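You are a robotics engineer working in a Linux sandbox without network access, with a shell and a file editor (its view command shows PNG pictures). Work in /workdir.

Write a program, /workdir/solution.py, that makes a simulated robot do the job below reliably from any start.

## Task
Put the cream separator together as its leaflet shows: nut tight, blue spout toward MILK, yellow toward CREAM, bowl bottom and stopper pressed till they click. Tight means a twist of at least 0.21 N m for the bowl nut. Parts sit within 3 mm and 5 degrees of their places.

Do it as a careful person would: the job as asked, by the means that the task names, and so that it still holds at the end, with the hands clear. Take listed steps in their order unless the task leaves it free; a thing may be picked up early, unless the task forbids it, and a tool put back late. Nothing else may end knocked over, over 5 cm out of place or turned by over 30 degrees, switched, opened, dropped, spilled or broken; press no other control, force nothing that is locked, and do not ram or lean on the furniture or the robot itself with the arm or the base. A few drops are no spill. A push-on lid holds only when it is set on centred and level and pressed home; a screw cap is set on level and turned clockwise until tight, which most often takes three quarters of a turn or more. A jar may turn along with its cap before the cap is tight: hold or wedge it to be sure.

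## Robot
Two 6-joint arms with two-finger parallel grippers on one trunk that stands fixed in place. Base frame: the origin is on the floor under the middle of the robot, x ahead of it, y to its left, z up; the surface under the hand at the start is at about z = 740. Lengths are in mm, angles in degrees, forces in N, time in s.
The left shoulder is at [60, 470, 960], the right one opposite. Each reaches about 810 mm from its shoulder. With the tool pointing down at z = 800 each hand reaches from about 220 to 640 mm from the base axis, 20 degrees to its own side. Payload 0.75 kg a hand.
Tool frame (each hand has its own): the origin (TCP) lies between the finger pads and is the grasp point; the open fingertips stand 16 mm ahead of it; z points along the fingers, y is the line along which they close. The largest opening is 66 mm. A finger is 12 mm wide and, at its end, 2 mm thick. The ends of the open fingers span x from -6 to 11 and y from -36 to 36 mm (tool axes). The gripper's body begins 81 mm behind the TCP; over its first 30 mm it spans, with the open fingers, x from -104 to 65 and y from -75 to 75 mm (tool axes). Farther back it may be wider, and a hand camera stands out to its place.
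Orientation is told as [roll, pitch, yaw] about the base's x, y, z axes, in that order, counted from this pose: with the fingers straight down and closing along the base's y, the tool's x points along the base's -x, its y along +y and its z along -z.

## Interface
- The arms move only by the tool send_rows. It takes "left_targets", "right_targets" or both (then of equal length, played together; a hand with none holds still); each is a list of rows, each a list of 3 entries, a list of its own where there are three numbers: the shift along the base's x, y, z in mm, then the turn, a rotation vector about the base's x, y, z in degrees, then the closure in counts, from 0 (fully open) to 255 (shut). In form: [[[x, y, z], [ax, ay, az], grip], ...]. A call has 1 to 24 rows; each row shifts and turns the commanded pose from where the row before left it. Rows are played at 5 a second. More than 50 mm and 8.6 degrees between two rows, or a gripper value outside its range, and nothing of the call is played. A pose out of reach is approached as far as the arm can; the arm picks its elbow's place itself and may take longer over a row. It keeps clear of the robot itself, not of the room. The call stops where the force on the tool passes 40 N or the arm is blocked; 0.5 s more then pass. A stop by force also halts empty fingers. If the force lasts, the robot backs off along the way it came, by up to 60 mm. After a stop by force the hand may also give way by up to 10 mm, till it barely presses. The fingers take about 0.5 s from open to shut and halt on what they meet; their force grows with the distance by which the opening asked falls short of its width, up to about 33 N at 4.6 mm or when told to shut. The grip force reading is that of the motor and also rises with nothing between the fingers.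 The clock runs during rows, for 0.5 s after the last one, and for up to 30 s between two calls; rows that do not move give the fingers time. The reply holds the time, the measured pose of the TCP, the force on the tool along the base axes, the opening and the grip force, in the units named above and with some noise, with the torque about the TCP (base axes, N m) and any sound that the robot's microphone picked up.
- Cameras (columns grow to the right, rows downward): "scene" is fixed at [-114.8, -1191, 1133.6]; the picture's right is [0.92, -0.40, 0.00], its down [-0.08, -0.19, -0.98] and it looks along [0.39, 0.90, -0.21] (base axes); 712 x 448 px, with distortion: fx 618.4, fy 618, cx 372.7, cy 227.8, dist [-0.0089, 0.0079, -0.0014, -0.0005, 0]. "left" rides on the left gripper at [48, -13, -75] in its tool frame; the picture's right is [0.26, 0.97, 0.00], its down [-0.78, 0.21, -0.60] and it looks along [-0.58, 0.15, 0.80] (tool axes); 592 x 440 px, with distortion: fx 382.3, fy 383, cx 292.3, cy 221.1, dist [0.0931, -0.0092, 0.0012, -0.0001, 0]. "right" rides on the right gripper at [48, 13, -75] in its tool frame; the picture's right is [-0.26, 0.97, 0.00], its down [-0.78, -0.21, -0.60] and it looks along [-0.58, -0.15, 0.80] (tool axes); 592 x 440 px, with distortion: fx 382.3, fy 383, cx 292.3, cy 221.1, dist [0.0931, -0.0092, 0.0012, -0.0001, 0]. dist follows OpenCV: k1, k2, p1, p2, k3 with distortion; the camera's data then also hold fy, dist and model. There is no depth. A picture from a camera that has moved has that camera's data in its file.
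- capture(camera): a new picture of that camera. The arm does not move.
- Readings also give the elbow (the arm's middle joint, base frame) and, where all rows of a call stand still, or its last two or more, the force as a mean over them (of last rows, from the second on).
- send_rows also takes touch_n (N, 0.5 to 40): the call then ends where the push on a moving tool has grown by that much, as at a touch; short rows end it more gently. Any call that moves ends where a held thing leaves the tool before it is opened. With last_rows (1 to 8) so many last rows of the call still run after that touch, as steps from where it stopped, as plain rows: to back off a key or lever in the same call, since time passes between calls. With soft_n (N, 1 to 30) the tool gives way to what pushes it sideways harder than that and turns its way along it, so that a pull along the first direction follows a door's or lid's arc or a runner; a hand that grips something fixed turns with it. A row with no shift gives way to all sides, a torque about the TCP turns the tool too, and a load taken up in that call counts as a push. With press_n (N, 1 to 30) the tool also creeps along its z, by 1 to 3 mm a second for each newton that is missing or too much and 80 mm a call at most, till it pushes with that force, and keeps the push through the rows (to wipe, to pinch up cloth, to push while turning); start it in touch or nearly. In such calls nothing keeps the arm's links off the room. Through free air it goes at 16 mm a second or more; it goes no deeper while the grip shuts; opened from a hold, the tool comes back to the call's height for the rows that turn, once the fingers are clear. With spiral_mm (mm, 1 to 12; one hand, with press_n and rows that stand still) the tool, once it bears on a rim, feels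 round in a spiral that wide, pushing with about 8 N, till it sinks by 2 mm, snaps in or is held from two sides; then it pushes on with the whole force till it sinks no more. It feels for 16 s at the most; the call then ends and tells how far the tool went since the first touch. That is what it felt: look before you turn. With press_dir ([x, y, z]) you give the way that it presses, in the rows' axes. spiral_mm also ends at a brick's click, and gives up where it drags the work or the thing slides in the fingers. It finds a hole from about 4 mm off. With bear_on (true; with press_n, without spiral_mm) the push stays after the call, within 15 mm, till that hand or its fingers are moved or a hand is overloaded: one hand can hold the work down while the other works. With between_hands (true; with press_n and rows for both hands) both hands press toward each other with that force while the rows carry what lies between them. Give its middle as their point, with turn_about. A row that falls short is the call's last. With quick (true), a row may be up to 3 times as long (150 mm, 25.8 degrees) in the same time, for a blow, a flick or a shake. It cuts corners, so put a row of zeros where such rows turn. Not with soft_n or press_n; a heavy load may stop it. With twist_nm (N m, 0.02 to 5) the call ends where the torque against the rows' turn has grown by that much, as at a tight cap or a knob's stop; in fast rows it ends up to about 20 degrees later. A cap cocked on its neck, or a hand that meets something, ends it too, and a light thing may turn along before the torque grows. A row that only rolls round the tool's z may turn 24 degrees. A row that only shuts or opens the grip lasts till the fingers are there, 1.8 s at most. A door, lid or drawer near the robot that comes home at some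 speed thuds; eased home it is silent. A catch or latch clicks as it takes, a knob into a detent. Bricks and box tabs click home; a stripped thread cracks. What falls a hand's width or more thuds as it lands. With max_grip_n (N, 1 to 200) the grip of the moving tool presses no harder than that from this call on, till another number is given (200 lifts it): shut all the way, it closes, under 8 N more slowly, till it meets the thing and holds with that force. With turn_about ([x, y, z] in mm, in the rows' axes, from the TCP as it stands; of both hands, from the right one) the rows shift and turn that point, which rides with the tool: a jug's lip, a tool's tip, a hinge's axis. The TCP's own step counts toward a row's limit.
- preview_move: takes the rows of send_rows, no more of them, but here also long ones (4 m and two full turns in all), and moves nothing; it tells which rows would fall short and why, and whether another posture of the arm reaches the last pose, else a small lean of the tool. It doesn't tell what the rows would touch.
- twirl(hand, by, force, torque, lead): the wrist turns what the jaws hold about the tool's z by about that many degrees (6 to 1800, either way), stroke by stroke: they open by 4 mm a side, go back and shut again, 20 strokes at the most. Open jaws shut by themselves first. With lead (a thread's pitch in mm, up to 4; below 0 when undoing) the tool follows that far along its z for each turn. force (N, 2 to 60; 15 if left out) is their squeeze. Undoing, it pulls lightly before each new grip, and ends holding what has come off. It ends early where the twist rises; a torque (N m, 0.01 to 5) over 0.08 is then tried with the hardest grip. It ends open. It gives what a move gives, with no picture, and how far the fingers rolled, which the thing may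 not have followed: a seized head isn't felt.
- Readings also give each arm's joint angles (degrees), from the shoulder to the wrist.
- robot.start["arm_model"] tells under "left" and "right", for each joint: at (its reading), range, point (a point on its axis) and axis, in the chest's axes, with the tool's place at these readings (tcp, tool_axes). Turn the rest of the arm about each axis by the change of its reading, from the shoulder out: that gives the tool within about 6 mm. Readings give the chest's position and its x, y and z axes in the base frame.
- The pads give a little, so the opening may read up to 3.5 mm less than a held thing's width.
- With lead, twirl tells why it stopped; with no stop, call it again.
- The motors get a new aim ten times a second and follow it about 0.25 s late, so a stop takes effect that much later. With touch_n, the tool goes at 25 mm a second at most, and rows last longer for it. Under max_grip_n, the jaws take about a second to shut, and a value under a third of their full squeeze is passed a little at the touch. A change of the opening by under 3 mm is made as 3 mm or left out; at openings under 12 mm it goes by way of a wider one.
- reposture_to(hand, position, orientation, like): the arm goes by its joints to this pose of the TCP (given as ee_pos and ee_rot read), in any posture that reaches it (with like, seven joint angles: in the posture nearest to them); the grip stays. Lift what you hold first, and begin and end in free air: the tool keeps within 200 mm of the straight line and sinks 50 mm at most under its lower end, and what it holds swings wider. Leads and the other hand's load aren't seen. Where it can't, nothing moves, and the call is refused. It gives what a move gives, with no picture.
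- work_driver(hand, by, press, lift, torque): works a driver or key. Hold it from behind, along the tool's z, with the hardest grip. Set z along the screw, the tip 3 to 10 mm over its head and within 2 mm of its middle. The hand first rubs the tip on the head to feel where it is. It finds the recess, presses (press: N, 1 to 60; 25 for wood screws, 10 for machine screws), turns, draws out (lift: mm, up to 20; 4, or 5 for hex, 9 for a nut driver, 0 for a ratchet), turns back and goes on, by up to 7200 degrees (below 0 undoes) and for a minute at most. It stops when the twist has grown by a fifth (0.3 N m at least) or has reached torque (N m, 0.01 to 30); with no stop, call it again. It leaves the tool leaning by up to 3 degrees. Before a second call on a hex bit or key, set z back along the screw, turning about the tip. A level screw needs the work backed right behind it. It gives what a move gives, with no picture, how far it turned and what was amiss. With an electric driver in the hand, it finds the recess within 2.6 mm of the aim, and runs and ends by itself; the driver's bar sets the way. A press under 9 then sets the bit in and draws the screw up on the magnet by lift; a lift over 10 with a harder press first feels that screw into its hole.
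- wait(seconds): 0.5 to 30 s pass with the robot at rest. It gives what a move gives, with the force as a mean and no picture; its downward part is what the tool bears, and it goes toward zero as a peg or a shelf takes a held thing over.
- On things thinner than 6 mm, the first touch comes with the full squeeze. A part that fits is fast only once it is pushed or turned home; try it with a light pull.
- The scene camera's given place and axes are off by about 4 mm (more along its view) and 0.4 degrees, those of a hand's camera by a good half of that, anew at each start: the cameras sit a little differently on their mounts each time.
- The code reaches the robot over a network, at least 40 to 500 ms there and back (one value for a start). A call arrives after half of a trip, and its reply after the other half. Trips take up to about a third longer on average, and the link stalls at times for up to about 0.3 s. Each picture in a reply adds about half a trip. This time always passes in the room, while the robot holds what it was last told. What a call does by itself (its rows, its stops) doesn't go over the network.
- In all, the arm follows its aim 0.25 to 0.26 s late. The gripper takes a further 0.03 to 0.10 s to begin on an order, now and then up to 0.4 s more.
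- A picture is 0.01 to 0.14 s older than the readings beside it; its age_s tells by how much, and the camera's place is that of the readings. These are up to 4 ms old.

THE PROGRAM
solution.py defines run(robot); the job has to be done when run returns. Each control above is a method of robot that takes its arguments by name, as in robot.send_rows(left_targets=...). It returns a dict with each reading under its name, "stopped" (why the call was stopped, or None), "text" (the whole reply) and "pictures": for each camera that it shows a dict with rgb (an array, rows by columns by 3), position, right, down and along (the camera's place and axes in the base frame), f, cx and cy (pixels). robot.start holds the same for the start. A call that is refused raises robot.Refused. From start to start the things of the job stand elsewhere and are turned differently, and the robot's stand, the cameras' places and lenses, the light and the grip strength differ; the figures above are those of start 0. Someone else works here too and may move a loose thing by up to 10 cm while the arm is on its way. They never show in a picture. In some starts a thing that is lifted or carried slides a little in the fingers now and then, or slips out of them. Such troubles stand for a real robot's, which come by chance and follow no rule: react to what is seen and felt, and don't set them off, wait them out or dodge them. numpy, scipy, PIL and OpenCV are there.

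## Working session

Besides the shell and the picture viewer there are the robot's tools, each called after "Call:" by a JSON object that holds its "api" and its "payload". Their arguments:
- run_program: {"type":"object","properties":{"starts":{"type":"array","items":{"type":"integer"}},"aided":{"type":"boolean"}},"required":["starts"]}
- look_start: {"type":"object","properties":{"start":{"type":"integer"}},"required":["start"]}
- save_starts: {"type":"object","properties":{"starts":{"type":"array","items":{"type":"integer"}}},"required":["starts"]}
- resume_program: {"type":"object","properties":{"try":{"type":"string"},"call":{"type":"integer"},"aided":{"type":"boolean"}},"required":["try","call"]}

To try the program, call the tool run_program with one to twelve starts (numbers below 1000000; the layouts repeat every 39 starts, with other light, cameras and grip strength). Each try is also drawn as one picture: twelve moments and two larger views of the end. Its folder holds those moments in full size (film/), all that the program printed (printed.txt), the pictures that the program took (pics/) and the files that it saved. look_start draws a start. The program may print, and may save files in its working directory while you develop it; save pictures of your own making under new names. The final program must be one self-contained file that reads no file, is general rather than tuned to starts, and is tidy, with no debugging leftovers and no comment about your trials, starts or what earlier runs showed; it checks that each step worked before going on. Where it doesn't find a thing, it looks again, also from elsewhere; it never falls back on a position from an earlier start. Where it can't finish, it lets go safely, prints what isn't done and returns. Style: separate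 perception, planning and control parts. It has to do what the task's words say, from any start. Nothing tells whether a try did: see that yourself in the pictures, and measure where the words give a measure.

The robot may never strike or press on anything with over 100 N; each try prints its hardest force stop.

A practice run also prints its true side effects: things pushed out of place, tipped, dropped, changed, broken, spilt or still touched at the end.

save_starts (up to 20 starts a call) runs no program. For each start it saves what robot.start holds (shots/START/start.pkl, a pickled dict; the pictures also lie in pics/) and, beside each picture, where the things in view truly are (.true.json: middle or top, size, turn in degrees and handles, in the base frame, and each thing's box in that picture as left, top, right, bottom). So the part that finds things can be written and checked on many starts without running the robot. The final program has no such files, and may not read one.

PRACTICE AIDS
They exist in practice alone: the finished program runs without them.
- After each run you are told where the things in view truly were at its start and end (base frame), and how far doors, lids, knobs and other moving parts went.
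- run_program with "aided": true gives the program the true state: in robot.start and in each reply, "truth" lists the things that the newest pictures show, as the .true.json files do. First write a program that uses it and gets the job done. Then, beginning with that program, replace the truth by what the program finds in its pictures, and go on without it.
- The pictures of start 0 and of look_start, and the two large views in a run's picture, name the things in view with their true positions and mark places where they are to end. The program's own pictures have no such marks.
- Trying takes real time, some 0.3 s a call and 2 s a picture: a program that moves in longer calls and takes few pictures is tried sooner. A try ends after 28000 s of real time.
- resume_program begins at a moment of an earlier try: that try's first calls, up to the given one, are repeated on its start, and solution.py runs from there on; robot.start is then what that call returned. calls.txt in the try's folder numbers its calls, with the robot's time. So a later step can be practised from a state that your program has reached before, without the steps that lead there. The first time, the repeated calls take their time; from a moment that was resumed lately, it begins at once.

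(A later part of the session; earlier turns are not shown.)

```bash
cd /workdir; wc -l src/*; ls runs | tail -15
```

```text
   248 src/10_geometry.py
   148 src/15_shapes.py
   241 src/20_pictures.py
   422 src/25_scene.py
   466 src/30_planning.py
    66 src/35_job.py
   210 src/50_control.py
   746 src/60_skills.py
  2547 total
036_start186
036_start187
036_start191
037_start195
037_start196
037_start197
037_start198
037_start199
037_start200
037_start201
037_start202
037_start204
037_start205
037_start206
037_start207
```

```bash
cd /workdir; cat src/10_* src/15_*
```

```text
import itertools
from contextlib import suppress
from dataclasses import dataclass
from functools import cache, cached_property

import cv2
import numpy as np
from scipy import fft, ndimage, special
from scipy.sparse.csgraph import dijkstra
from scipy.spatial.transform import Rotation

DEG = np.pi / 180
UP = np.array([0.0, 0.0, 1.0])
TABLE = 740.0
HANDS = ("right", "left")


class Trouble(Exception):
    """A step did not work out; the text says what was seen or felt."""


# ======================================================================================
# Geometry: poses are 4 x 4 matrices in mm, angles are radians
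# ======================================================================================

def unit(v):
    return v / np.maximum(np.linalg.norm(v, axis=-1, keepdims=True), 1e-12)


def turn(axis, angle):
    """Rotation about coordinate axis 0, 1 or 2; the angle may be an array."""
    angle = np.asarray(angle, float)
    i, j = (axis + 1) % 3, (axis + 2) % 3
    m = np.zeros(angle.shape + (4, 4))
    m[..., axis, axis] = m[..., 3, 3] = 1
    m[..., i, i] = m[..., j, j] = np.cos(angle)
    m[..., j, i] = np.sin(angle)
    m[..., i, j] = -m[..., j, i]
    return m


def pose(position=(0, 0, 0), rotation=None):
    m = np.eye(4)
    m[:3, 3] = position
    if rotation is not None:
        m[:3, :3] = rotation[:3, :3]
    return m


def shift(x=0.0, y=0.0, z=0.0):
    return pose((x, y, z))


def from_rotvec(v):
    return Rotation.from_rotvec(v).as_matrix()


def to_rotvec(m):
    return Rotation.from_matrix(m[..., :3, :3]).as_rotvec()


def small_pose(twist):
    return pose(twist[:3], from_rotvec(twist[3:]))


def inverse(m):
    return np.linalg.inv(m)


def apply(m, points):
    return points @ np.swapaxes(m[..., :3, :3], -1, -2) + (m[:3, 3] if m.ndim == 2 else m[..., None, :3, 3])


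def nudged(m, twist):
    """The pose shifted, and turned about its own origin, along the outer axes; the twist may be a stack."""
    twist = np.asarray(twist, float)
    moved = np.tile(m, twist.shape[:-1] + (1, 1))
    moved[..., :3, :3] = from_rotvec(twist[..., 3:]) @ m[:3, :3]
    moved[..., :3, 3] += twist[..., :3]
    return moved


def twist_grid(x=0, y=0, z=0, about_x=0, about_y=0, about_z=0):
    """All twists that combine the given values."""
    return np.stack(np.meshgrid(x, y, z, about_x, about_y, about_z), axis=-1).reshape(-1, 6).astype(float)


def spread(across, up, tilt, spin=0.001):
    """The size of a twist's six parts, from mm and degrees."""
    return np.array([across, across, up, tilt * DEG, tilt * DEG, spin * DEG])


def steps(reach, step):
    return np.arange(-round(reach / step), round(reach / step) + 1) * step


def difference(a, b):
    """The twist that nudges b onto a."""
    return np.r_[a[:3, 3] - b[:3, 3], to_rotvec(a[:3, :3] @ b[:3, :3].T)]


def aimed(m, axis):
    """The pose turned the shortest way so that its z lies along the axis."""
    normal = np.cross(m[:3, 2], axis)
    angle = np.arctan2(np.linalg.norm(normal), m[:3, 2] @ axis)
    return nudged(m, np.r_[0, 0, 0, unit(normal) * angle])


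def about(m, angle):
    """The move that turns things about a pose's z; the angle may be an array."""
    return m @ turn(2, angle) @ inverse(m)


def lean(m):
    return np.arccos(np.clip(m[2, 2], -1, 1))


def heading(v):
    return np.arctan2(v[1], v[0])


def wrap(angle):
    return (angle + np.pi) % (2 * np.pi) - np.pi


def orthonormal(m):
    u, _, v = np.linalg.svd(m)
    return u @ v


def pointing_down(yaw=0.0, tilt=0.0):
    """A hand that faces along yaw, with its fingers tilted from straight down towards that side."""
    return turn(2, yaw) @ turn(1, np.pi - tilt)


# ======================================================================================
# Arm model
# ======================================================================================

FINGERTIPS = shift(4.0, 0.0, 16.0)


class ArmModel:
    """Kinematics of one arm: as its motors read it, and corrected by what its camera has seen.

    The hand frame has the tool's axes and its origin midway between the fingertips' ends. The errors are:
    shift (3) and tilt (2) of the arm's foot, joint zeros (6), sag of three joints, and the hand's seat (6).
    """

    SPREAD = np.r_[8, 8, 6, np.array([0.6, 0.6, 0.7, 1, 1, 2.5, 2.5, 2.5, 0.3, 0.3, 0.3]) * DEG,
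                   0.7, 0.7, 0.7, np.full(3, 0.3 * DEG)]
    SAGGING = [1, 2, 4]

    def __init__(self, description, chest):
        points = np.array(description["point"]) + chest
        upper = points[3] - points[1]
        self.shoulder = points[1]
        self.upper = np.linalg.norm(upper)
        self.fore = np.linalg.norm(points[5] - points[3])
        self.tool = np.linalg.norm(description["tcp"] + chest - points[5])
        ahead = unit((points[5] - points[1]) * [1, 1, 0])
        self.crank = np.arctan2(upper @ ahead, upper[2]) - description["at"][1] * DEG
        self.limits = np.delete(np.array(description["range"]), 2, axis=0) * DEG
        self.errors = np.zeros(len(self.SPREAD))

    def frames(self, q):
        """The frames of the six joints and of the tool, as read."""
        waist = pose(self.shoulder) @ turn(2, q[..., 0])
        shoulder = waist @ turn(1, q[..., 1])
        upper = shift(self.upper * np.sin(self.crank), 0, self.upper * np.cos(self.crank))
        elbow = shoulder @ upper @ turn(1, q[..., 2])
        forearm = elbow @ shift(z=self.fore) @ turn(2, q[..., 3])
        wrist = forearm @ turn(1, q[..., 4])
        flange = wrist @ turn(2, q[..., 5])
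        return waist, shoulder, elbow, forearm, wrist, flange, flange @ shift(z=self.tool)

    def read_pose(self, q):
        return self.frames(q)[-1]

    def read_joints(self, tool):
        """Joint angles for tool poses, with the elbow up and the wrist bent down; NaN out of reach."""
        wrist = tool[..., :3, 3] - self.tool * tool[..., :3, 2] - self.shoulder
        out, span = np.hypot(wrist[..., 0], wrist[..., 1]), np.linalg.norm(wrist, axis=-1)
        slope = np.arctan2(out, wrist[..., 2])
        with np.errstate(invalid="ignore"):
            upper = slope - np.arccos((span ** 2 + self.upper ** 2 - self.fore ** 2) / (2 * span * self.upper))
            fore = slope + np.arccos((span ** 2 + self.fore ** 2 - self.upper ** 2) / (2 * span * self.fore))
        waist = np.arctan2(wrist[..., 1], wrist[..., 0])
        m = turn(1, -fore) @ turn(2, -waist) @ tool
        return np.stack([waist, upper - self.crank, fore - upper + self.crank,
                         np.arctan2(m[..., 1, 2], m[..., 0, 2]), np.arccos(np.clip(m[..., 2, 2], -1, 1)),
                         np.arctan2(m[..., 2, 1], -m[..., 2, 0])], axis=-1)

    def loads(self, q):
        """Gravity's torque on shoulder, elbow and wrist, each as a share of about its largest."""
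        upper, fore = np.sin(q[..., 1] + self.crank), q[..., 1] + q[..., 2]
        hand = np.sin(fore) * np.cos(q[..., 4]) + np.cos(fore) * np.sin(q[..., 4]) * np.cos(q[..., 3])
        return np.stack([upper + 0.65 * np.sin(fore) + 0.15 * hand, np.sin(fore) + 0.25 * hand, hand], axis=-1)

    def _slack(self, q):
        slack = np.zeros(q.shape) + self.errors[5:11]
        slack[..., self.SAGGING] += self.errors[11:14] * self.loads(q)
        return slack

    def _ends(self):
        foot = pose(self.shoulder) @ small_pose(np.r_[self.errors[:5], 0]) @ pose(-self.shoulder)
        return foot, FINGERTIPS @ small_pose(self.errors[14:])

    def hand_pose(self, q):
        """Where the hand truly is at these readings."""
        foot, seat = self._ends()
        return foot @ self.read_pose(q + self._slack(q)) @ seat

    def joints(self, hand):
        """The readings at which the hand is truly at these poses."""
        foot, seat = self._ends()
        q = self.read_joints(inverse(foot) @ hand @ inverse(seat))
        return q - self._slack(q)

    def joint_twists(self, q):
        """Per joint: the motion of the point at the base frame's origin, and the turn, per radian."""
        frames = self.frames(q)
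        axes = np.stack([f[..., :3, k] for f, k in zip(frames, (2, 1, 1, 2, 1, 2))], axis=-2)
        points = np.stack([f[..., :3, 3] for f in frames[:6]], axis=-2)
        return np.concatenate([np.cross(points, axes), axes], axis=-1)

    def jacobian(self, q, point):
        twists = self.joint_twists(q)
        return np.c_[twists[:, :3] + np.cross(twists[:, 3:], point), twists[:, 3:]].T

    def error_twists(self, q):
        """The same for each of the model's errors, for a stack of postures."""
        joints, hand = self.joint_twists(q + self._slack(q)), self.hand_pose(q)
        twists = np.zeros((len(q), len(self.errors), 6))
        twists[:, :3, :3] = np.eye(3)
        twists[:, 3:5] = np.c_[np.cross(self.shoulder, np.eye(3)[:2]), np.eye(3)[:2]]
        twists[:, 5:11] = joints
        twists[:, 11:14] = joints[:, self.SAGGING] * self.loads(q)[..., None]
        axes = np.swapaxes(hand[:, :3, :3], 1, 2)
        twists[:, 14:17, :3] = axes
        twists[:, 17:] = np.concatenate([np.cross(hand[:, None, :3, 3], axes), axes], axis=-1)
        return twists

    def room(self, q):
        """The least angle left to a joint's end, to the stretched elbow or to the straight wrist."""
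        low, high = self.limits.T.copy()
        low[2], low[4] = self.crank + 8 * DEG, 8 * DEG
        return np.nan_to_num(np.minimum(q - low, high - q).min(axis=-1), nan=-1.0)


# ======================================================================================
# The parts' shapes
# ======================================================================================

class Box:
    """A box with rounded edges, between two corners in a frame. It stands out from something along its x."""

    def __init__(self, frame, low, high, rounding=0.0):
        self.pose = frame @ pose(np.add(low, high) / 2)
        self.core, self.rounding = np.subtract(high, low) / 2 - rounding, rounding
        self.points = apply(self.pose, twist_grid(steps(1, 0.5), (-1, 1), (-1, 1))[:, :3] * (self.core + rounding))

    def distance(self, points):
        beyond = np.abs(apply(inverse(self.pose), points)) - self.core
        return np.linalg.norm(np.maximum(beyond, 0), axis=-1) + np.minimum(beyond.max(axis=-1), 0) - self.rounding

    def silhouette(self, eye):
        """The lines that bound the box as the eye sees it, without those at its root."""
        eye = apply(inverse(self.pose), eye)
        for axis, side in itertools.product(np.eye(3), (1, -1)):
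            normal = side * np.cross(axis, eye)
            normal = side * unit(np.cross(axis, eye - np.sign(normal) * self.core))
            middle = np.sign(normal) * self.core + self.rounding * normal
            if normal[0] >= 0:
                yield apply(self.pose, np.array([middle - axis * self.core, middle + axis * self.core]))


class Shape:
    """A body of revolution about z, with boxes that stand out from it, or just a set of straight edges.

    The outline runs (radius, height) up the inside and down the outside. Soft corners show no edge in a picture.
    """

    CELL, MARGIN = 0.25, 40.0

    def __init__(self, outline=(), soft=(), boxes=(), edges=()):
        self.outline = np.array(list(outline) + list(outline[:1]), float).reshape(-1, 2)
        self.rims = [corner for corner in outline if corner[0] > 0 and corner not in soft]
        self.boxes, self.edges = list(boxes), np.array(edges, float)
        corners = list(outline) + [(np.hypot(x, y), z) for box in boxes for x, y, z in box.points]
        self.radius, self.height = np.max(corners + [(0, 0)], axis=0)
        self.girth = self.outline[:, 0].max(initial=0)

    def hides(self, points, eye):
        """Whether the round body lies between each point and the eye."""
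        ray = unit(eye - points)
        start, run = self.outline[:-1], np.diff(self.outline, axis=0)
        flat = run[:, 1] == 0
        aa, ab, bb = ((u[:, :2] * v[:, :2]).sum(1, keepdims=True)
                      for u, v in ((ray, ray), (ray, points), (points, points)))
        slope = run[:, 0] / np.where(flat, 1, run[:, 1])
        radius, growth = start[:, 0] + slope * (points[:, 2:] - start[:, 1]), slope * ray[:, 2:]
        a, b, c = aa - growth ** 2, ab - radius * growth, bb - radius ** 2
        with np.errstate(all="ignore"):
            t = (start[:, 1] - points[:, 2:]) / ray[:, 2:]
            share = (np.sqrt(aa * t * t + 2 * ab * t + bb) - start[:, 0]) / run[:, 0]
            hit = flat & (t > 0.6) & (share > 0) & (share < 1)
            root = np.sqrt(b * b - a * c)
            for t in ((root - b) / a, (-root - b) / a):
                share = (points[:, 2:] + t * ray[:, 2:] - start[:, 1]) / run[:, 1]
                hit |= ~flat & (t > 0.6) & (share > 0) & (share < 1) & (root > 0.5 * np.abs(a))
        return hit.any(axis=1)

    def contour(self, eye, step, rims=True, boxes=True):
        """Points and directions, about a step apart, of the edges that show from the eye."""
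        points, directions = [np.zeros((0, 3))], [np.zeros((0, 3))]
        lines = list(self.edges) + [line for box in self.boxes if boxes for line in box.silhouette(eye)]
        if rims:
            for r, z in self.rims:
                angles = np.linspace(0, 2 * np.pi, max(12, int(2 * np.pi * r / step)), endpoint=False)
                points.append(np.c_[r * np.cos(angles), r * np.sin(angles), np.full(len(angles), z)])
                directions.append(np.c_[-np.sin(angles), np.cos(angles), 0 * angles])
            for (r0, z0), (r1, z1) in zip(self.outline, self.outline[1:]):
                if z0 - z1 > 2:
                    grazing = (r0 + (r1 - r0) * (eye[2] - z0) / (z1 - z0)) / max(np.hypot(*eye[:2]), 1e-6)
                    if abs(grazing) < 1:
                        lines += [apply(turn(2, heading(eye) + side * np.arccos(grazing)),
                                        np.array([[r0, 0, z0], [r1, 0, z1]])) for side in (-1, 1)]
        for a, b in lines:
            count = int(np.linalg.norm(b - a) / step) + 1
            points.append(a + (np.arange(count)[:, None] + 0.5) / count * (b - a))
            directions.append(np.tile(unit(b - a), (count, 1)))
        points, directions = np.vstack(points), np.vstack(directions)
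        seen = ~self.hides(points, eye)
        return points[seen], directions[seen]

    def distance(self, points):
        """How far points are from the body; below zero inside it."""
        nearest = np.full(points.shape[:-1], np.inf)
        if len(self.outline):
            place = np.stack([np.hypot(points[..., 0], points[..., 1]), points[..., 2] + self.MARGIN])
            cells = np.clip(np.rint(place / self.CELL).astype(int).T, 0, np.array(self._field.shape) - 1).T
            nearest = self._field[cells[0], cells[1]] + np.abs(place - cells * self.CELL).max(axis=0)
        return np.min([nearest] + [box.distance(points) for box in self.boxes], axis=0)

    @cached_property
    def _field(self):
        solid = np.zeros((int((self.radius + self.MARGIN) / self.CELL),
                          int((self.height + 2 * self.MARGIN) / self.CELL)), np.uint8)
        cv2.fillPoly(solid, [np.rint((self.outline[:, ::-1] + [self.MARGIN, 0]) / self.CELL).astype(np.int32)], 1)
        return self.CELL * (ndimage.distance_transform_edt(1 - solid) - ndimage.distance_transform_edt(solid))


def spout_shape(height):
    return Shape([(51.5, height - 11), (45.8, height - 11), (45.8, height), (49.1, height), (50.1, height - 7),
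                  (54.9, height - 7), (54.9, 0), (51.5, 0)],
                 boxes=[Box(shift(102, 0, height - 29.8) @ turn(1, 8 * DEG), (-49, -11, -9), (0, 11, 9), 2.7)])


SHAPES = {
    "base": Shape([(0, 83), (3, 83), (5.7, 78.8), (5.7, 68.9), (11.9, 68.9), (11.9, 66), (48, 66), (50.1, 61.7),
                   (50.1, 57.9), (55.9, 57.9), (55.9, 51.9), (49.9, 51.9), (49.9, 8), (59.9, 8), (59.9, 0), (0, 0)],
                  soft=[(50.1, 61.7)], boxes=[Box(turn(2, a), (59, -12, 0), (78, 12, 6), 0.8) for a in (0, np.pi)]),
    "bottom": Shape([(0, 92), (4.9, 92), (5.8, 89), (5.8, 76.2), (8, 76.2), (9.9, 72), (9.9, 35), (13.5, 35),
                     (13.5, 19), (35.8, 19), (37.7, 16), (37.7, 8), (43, 8), (43, 0), (0, 0)]),
    "ring": Shape([(38.3, 0), (38.3, 4.8), (43.4, 4.8), (43.4, 0)]),
    "disc": Shape([(10.4, 14), (10.4, 22), (13.5, 22), (13.5, 14), (17, 14), (32.9, 0), (30.8, 0)]),
    "hood": Shape([(10.6, 57), (10.6, 65), (18, 65), (18, 54.3), (41.9, 33.9), (41.9, 0), (38.6, 0), (38.6, 31)]),
    "nut": Shape([(6.1, 0), (6.1, 14), (15.8, 14), (15.8, 0)]),
    "blue": spout_shape(65),
    "yellow": spout_shape(53),
    "chamber": Shape([(4.7, 0), (4.7, 12.9), (25.4, 12.9), (25.4, 39), (27.1, 39), (28.5, 12.9), (55, 12.9), (55, 0)]),
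    "float": Shape([(0, 24), (5.9, 24), (5.9, 9.7), (22, 9.7), (22, 0), (0, 0)]),
    "can": Shape([(6.4, 0), (6.4, 26.5), (8.9, 29.8), (11, 29.8), (11, 15.8), (39.9, 15.8), (62.4, 41), (62.4, 78),
                  (64.9, 78), (64.9, 42.9), (42.6, 15.4), (34.1, 11), (34.1, 0)],
                 soft=[(62.4, 41), (64.9, 42.9), (42.6, 15.4)]),
    "stopper": Shape([(0, 88), (7.8, 88), (9.2, 86.5), (9.2, 68), (4, 68), (4, 19), (10.7, 19), (10.7, 15.7),
                      (6, 15.7), (6, 3), (4.5, 0), (0, 0)], soft=[(9.2, 86.5), (6, 3)]),
    "holder": Shape([(6.6, 0), (6.6, 22), (24, 22), (24, 0)]),
    "leaflet": Shape(boxes=[Box(turn(1, 26.6 * DEG), (-7, -215, 0), (150, 215, 300))]),
    "rest": Shape([(0, 8), (60, 8), (60, 0), (0, 0)]),
}


def finger_shape(opening):
    """The fingers' edges that stand out against the background, in the hand frame."""
    edges = np.array([[(5.4, 2.9, -1.5), (11.8, 15.9, -32.7)], [(2.9, 0, 0), (-4.1, -0.1, -0.3)],
                      [(-5.7, 0.2, -3), (-24.5, 5.4, -55)]]) + [0, opening / 2, 0]
    return Shape(edges=[edge * [1, side, 1] for side in (-1, 1) for edge in edges])


def finger_corners(opening):
    """For each finger, the corners of its tip and of its root, in the hand frame."""
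    tip = [(-4.6, 0, 0), (4.6, 0, 0), (4.6, 2, 0), (-4.6, 2, 0)]
    root = [(-26.7, 6, -61), (18.6, 0, -66), (18.6, 29.8, -66), (-26.7, 25, -61)]
    return np.array([(np.array([tip, root]) + [0, opening / 2, 0]) * [1, side, 1] for side in (-1, 1)])
```

```bash
cd /workdir; cat src/20_* 
```

```text
# ======================================================================================
# Perception: one picture
# ======================================================================================

def camera_pose(data):
    return pose(data["position"], orthonormal(np.array([data["right"], data["down"], data["along"]]).T))


def sample(image, pixels):
    """The image's values at places between its pixels."""
    flat = np.nan_to_num(pixels.reshape(-1, 2)).astype(np.float32)
    sheet = np.resize(flat, (len(flat) // 1024 + 1, 1024, 2))
    values = cv2.remap(image, sheet, None, cv2.INTER_LINEAR, borderMode=cv2.BORDER_CONSTANT)
    return values.reshape(-1, *image.shape[2:])[:len(flat)].reshape(*pixels.shape[:-1], *image.shape[2:])


def grain(tone, usable, blur):
    """Per pixel: how clear an edge is there, up to 1, times the cosine and sine of twice its normal's angle."""
    dx, dy = cv2.Sobel(tone, -1, 1, 0) / 8, cv2.Sobel(tone, -1, 0, 1) / 8
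    tensor = np.dstack([(dx * dx - dy * dy).sum(2), 2 * (dx * dy).sum(2)])
    tensor *= (usable / (np.linalg.norm(tensor, axis=2) + 25))[..., None]
    return cv2.GaussianBlur(tensor, (0, 0), blur)


class Camera:
    """A hand camera: its lens, its place as the robot tells it, and its true place in the hand frame."""

    def __init__(self, model, data, tool):
        self.model = model
        self.focal, self.centre = np.array([data["f"], data["fy"]]), np.array([data["cx"], data["cy"]])
        self.distortion = data["dist"]
        self.told = inverse(tool) @ camera_pose(data)
        self.mount = inverse(FINGERTIPS) @ self.told

    def pixels(self, points):
        """Where points of the camera's frame show in the picture."""
        k1, k2, p1, p2, _ = self.distortion
        depth = np.maximum(points[..., 2], 1.0)
        x, y = points[..., 0] / depth, points[..., 1] / depth
        r = np.minimum(x * x + y * y, 3)
        k = 1 + k1 * r + k2 * r * r
        return np.stack([x * k + 2 * p1 * x * y + p2 * (r + 2 * x * x),
                         y * k + 2 * p2 * x * y + p1 * (r + 2 * y * y)], axis=-1) * self.focal + self.centre

    def find_mount(self, pictures):
        """Sets the camera's place by the fingers, in the mean of pictures that were taken with one opening."""
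        mean = Picture(self, np.mean([p.rgb for p in pictures], axis=0), pictures[0].q, None)
        hand, fingers = self.model.hand_pose(mean.q), finger_shape(pictures[0].opening)
        found = mean.fit(fingers, hand, spread(3, 3, 0.3, 0.3), twist_grid(*[steps(13, 1)] * 3))
        if found is None or found.support < 0.5:
            raise Trouble("a hand camera doesn't show its fingers")
        self.mount = inverse(found.relative)


@dataclass
class Sighting:
    """A shape's pose as one picture shows it, with the weight of that along the base frame's axes."""
    camera: Camera
    q: np.ndarray
    relative: np.ndarray
    weight: np.ndarray
    support: float
    share: float
    colour: np.ndarray = None

    @property
    def in_hand(self):
        return self.camera.mount @ self.relative

    @property
    def pose(self):
        return self.camera.model.hand_pose(self.q) @ self.in_hand


class Picture:
    def __init__(self, camera, rgb, q, opening):
        self.camera, self.rgb, self.q, self.opening = camera, rgb.astype(np.float32), q, opening
        self.tone = cv2.GaussianBlur(16 * np.sqrt(self.rgb + 8), (0, 0), 0.7)

    @classmethod
    def read(cls, camera, data, opening):
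        q = camera.model.read_joints(camera_pose(data) @ inverse(camera.told))
        return cls(camera, data["rgb"], q, opening)

    @property
    def eye(self):
        return self.camera.model.hand_pose(self.q) @ self.camera.mount

    @cached_property
    def usable(self):
        """1 where neither the fingers nor the picture's border are."""
        mask = np.ones(self.rgb.shape[:2], np.uint8)
        if self.opening is not None:
            for tip, root in apply(inverse(self.camera.mount), finger_corners(self.opening)):
                corners = np.concatenate([tip + (root - tip) * s for s in np.linspace(0, 1, 12)])
                pixels = self.camera.pixels(corners[corners[:, 2] > 8])
                cv2.fillConvexPoly(mask, cv2.convexHull(np.rint(pixels).astype(np.int32)), 0)
        return cv2.erode(mask, np.ones((7, 7)), borderValue=0).astype(np.float32)

    @cached_property
    def grain(self):
        return grain(self.tone, self.usable, 1.2)

    def pixels(self, points):
        return self.camera.pixels(apply(inverse(self.eye), points))

    def shows(self, points, others=()):
        """Which points are in the picture and not behind a finger or one of the other things."""
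        eye = self.eye[:3, 3]
        seen = sample(self.usable, self.pixels(points)) > 0.5
        for other in others:
            if seen.any():
                local = inverse(other.pose)
                seen[seen] = ~other.shape.hides(apply(local, points[seen]), apply(local, eye))
        return seen

    def _trace(self, points, directions, relative):
        """Pixels and edge normals of a contour, for one or many poses in the camera's frame."""
        pixels = self.camera.pixels(apply(relative, points))
        along = unit(self.camera.pixels(apply(relative, points + 0.2 * directions)) - pixels)
        return pixels, along[..., ::-1] * [1, -1]

    def agreement(self, points, directions, poses):
        """For each pose, how well the picture's edges run along the contour."""
        if len(poses) > 500:
            return np.concatenate([self.agreement(points, directions, half) for half in np.array_split(poses, 2)])
        pixels, normals = self._trace(points, directions, inverse(self.eye) @ poses)
        field = sample(self.grain, pixels)
        x, y = normals[..., 0], normals[..., 1]
        return (field[..., 0] * (x * x - y * y) + field[..., 1] * 2 * x * y).sum(axis=-1) / max(len(points), 1)

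    def _edges(self, pixels, normals, window):
        """The offset along each normal, and the clearness, of the best edge within the window."""
        offsets = np.arange(-window - 1, window + 1.01, 0.5)
        line, along = pixels[:, None] + offsets[:, None] * normals[:, None], normals[:, None, ::-1] * [1, -1]
        left, middle, right = (sample(self.tone, line + k * along) for k in (-1, 0, 1))
        profile = (left + middle + right) / 3
        slope = np.linalg.norm(profile[:, 2:] - profile[:, :-2], axis=2)
        before, here, after = slope[:, :-2], slope[:, 1:-1], slope[:, 2:]
        sideways = np.linalg.norm(right - left, axis=2)[:, 2:-2] / 2
        clear = ((here >= after) & (here > before)) * here ** 2 / (here ** 2 + 4 * sideways ** 2 + 36)
        best = np.arange(len(pixels)), (clear * np.exp(-2 * (offsets[2:-2] / window) ** 2)).argmax(axis=1)
        peak = 0.25 * (before - after)[best] / np.minimum((before - 2 * here + after)[best], -1e-6)
        return offsets[2:-2][best[1]] + np.clip(peak, -0.5, 0.5), clear[best]

    def contour(self, shape, at, spacing, others=None, **which):
        """The shape's contour with points some pixels apart, and the share of it that the picture shows."""
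        eye = apply(inverse(at), self.eye[:3, 3])
        step = spacing * np.linalg.norm(eye - [0, 0, shape.height / 2]) / self.camera.focal[0]
        points, directions = shape.contour(eye, step, **which)
        seen = self.shows(apply(at, points), others or ())
        share = seen.sum() / max(len(seen), 1)
        return (points, directions, share) if others is None else (points[seen], directions[seen], share)

    def fit(self, shape, guess, spread, tries=None, others=(), **which):
        """Lays a shape's contour on the picture's edges, from the best of the tried twists of the guess.

        The spread says how far the truth may be from that. Returns None where too little is in view.
        """
        if tries is not None:
            points, directions, _ = self.contour(shape, guess, 9, **which)
            poses = nudged(guess, tries)
            guess = poses[self.agreement(points, directions, poses).argmax()]
        at, eye = guess, self.eye
        prior = np.diag(1 / np.square(spread))
        for windows in ((4, 4, 3), (3, 2.5, 2.5)):
            points, directions, share = self.contour(shape, at, 3, others, **which)
            if len(points) < 12:
                return None
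            for window in windows:
                relative = inverse(eye) @ at
                pixels, normals = self._trace(points, directions, relative)
                offsets, clear = self._edges(pixels, normals, window)
                seen = apply(relative, points)
                scaled = normals * self.camera.focal / seen[:, 2:]
                push = np.c_[scaled, -(scaled * seen[:, :2]).sum(1) / seen[:, 2]] @ eye[:3, :3].T
                rows = np.c_[push, np.cross(points @ at[:3, :3].T, push)]
                trust = clear / (1 + (offsets / (0.22 * window)) ** 2)
                weight = rows.T @ (trust[:, None] * rows)
                pull = rows.T @ (trust * offsets) - prior @ difference(at, guess)
                at = nudged(at, np.linalg.solve(weight + prior, pull))
        support = float(np.mean(clear / (1 + (offsets / 0.9) ** 4)))
        return Sighting(self.camera, self.q, inverse(eye) @ at, weight, support, share)

    def turn_scores(self, shape, at, angles, others=()):
        """For each turn of the pose about its axis, how clearly the picture shows the shape's boxes there."""
        scores = []
        for sector in np.array_split(angles, int(np.ptp(angles) / (15 * DEG)) + 1):
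            points, directions, _ = self.contour(shape, at @ turn(2, sector.mean()), 3, others, rims=False)
            scores.append(self.agreement(points, directions, at @ turn(2, sector)) * min(len(points) / 30, 1))
        return np.concatenate(scores)

    def turned_to_fit(self, shape, at, reach=50 * DEG):
        """The pose, turned about its axis by up to reach to where the shape's boxes show; None if they don't."""
        angles = steps(reach, 0.25 * DEG)
        scores = self.turn_scores(shape, at, angles)
        return at @ turn(2, angles[scores.argmax()]) if scores.max() > np.median(scores) + 0.22 else None

    def colour(self, points, others=()):
        """The median colour at those of the points that the picture shows, or None."""
        points = points[self.shows(points, others)]
        return np.median(sample(self.rgb, self.pixels(points)), axis=0) if len(points) > 2 else None


class Plan:
    """A picture redrawn as its camera would see it if it looked straight down: level circles are round in it."""

    SIZE = 448

    def __init__(self, picture):
        eye = picture.eye
        self.eye, self.height = eye[:3, 3], eye[2, 3] - TABLE
        self.cell = self.height / 260
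        middle = self.eye[:2] + eye[:2, 2] * self.height / max(-eye[2, 2], 0.5)
        self.corner = middle - self.cell * self.SIZE / 2
        self.cells = np.dstack(np.meshgrid(*[np.arange(self.SIZE)] * 2)).astype(np.float32)
        self.pixels = picture.pixels(np.dstack([self.corner + self.cell * self.cells, np.full([self.SIZE] * 2, TABLE)]))
        field = grain(sample(picture.tone, self.pixels), sample(picture.usable, self.pixels), 0.8)
        across, down = np.meshgrid(*[2 * np.pi * fft.fftfreq(self.SIZE)] * 2)
        self.wave = np.hypot(across, down).astype(np.float32)
        self.spectrum = (fft.fft2(field[..., 0] + 1j * field[..., 1])
                         * np.exp(-2j * np.arctan2(down, across))).astype(np.complex64)

    def at_height(self, image, z):
        """An image of the plan, sampled where the points at height z above the table's cells show."""
        eye, scale = (self.eye[:2] - self.corner) / self.cell, self.height / (self.height - z)
        return sample(image, eye + (self.cells - eye) * scale)

    def circle(self, radius, z):
        """For each cell: how well the edges run along a circle at that height above it."""
        phase = np.arange(0, 4.5, 0.002) * radius * self.height / (self.height - z) / self.cell
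        kernel = special.jv(2, phase).astype(np.float32)[np.rint(self.wave / 0.002).astype(int)]
        return self.at_height(np.ascontiguousarray(-fft.ifft2(self.spectrum * kernel).real), z)

    def peaks(self, score, least, count):
        """The places of a score's highest peaks."""
        rows, columns = np.nonzero((score == cv2.dilate(score, np.ones((15, 15)))) & (score > least))
        best = np.argsort(-score[rows, columns])[:count]
        return self.corner + self.cell * np.c_[columns, rows][best]
```

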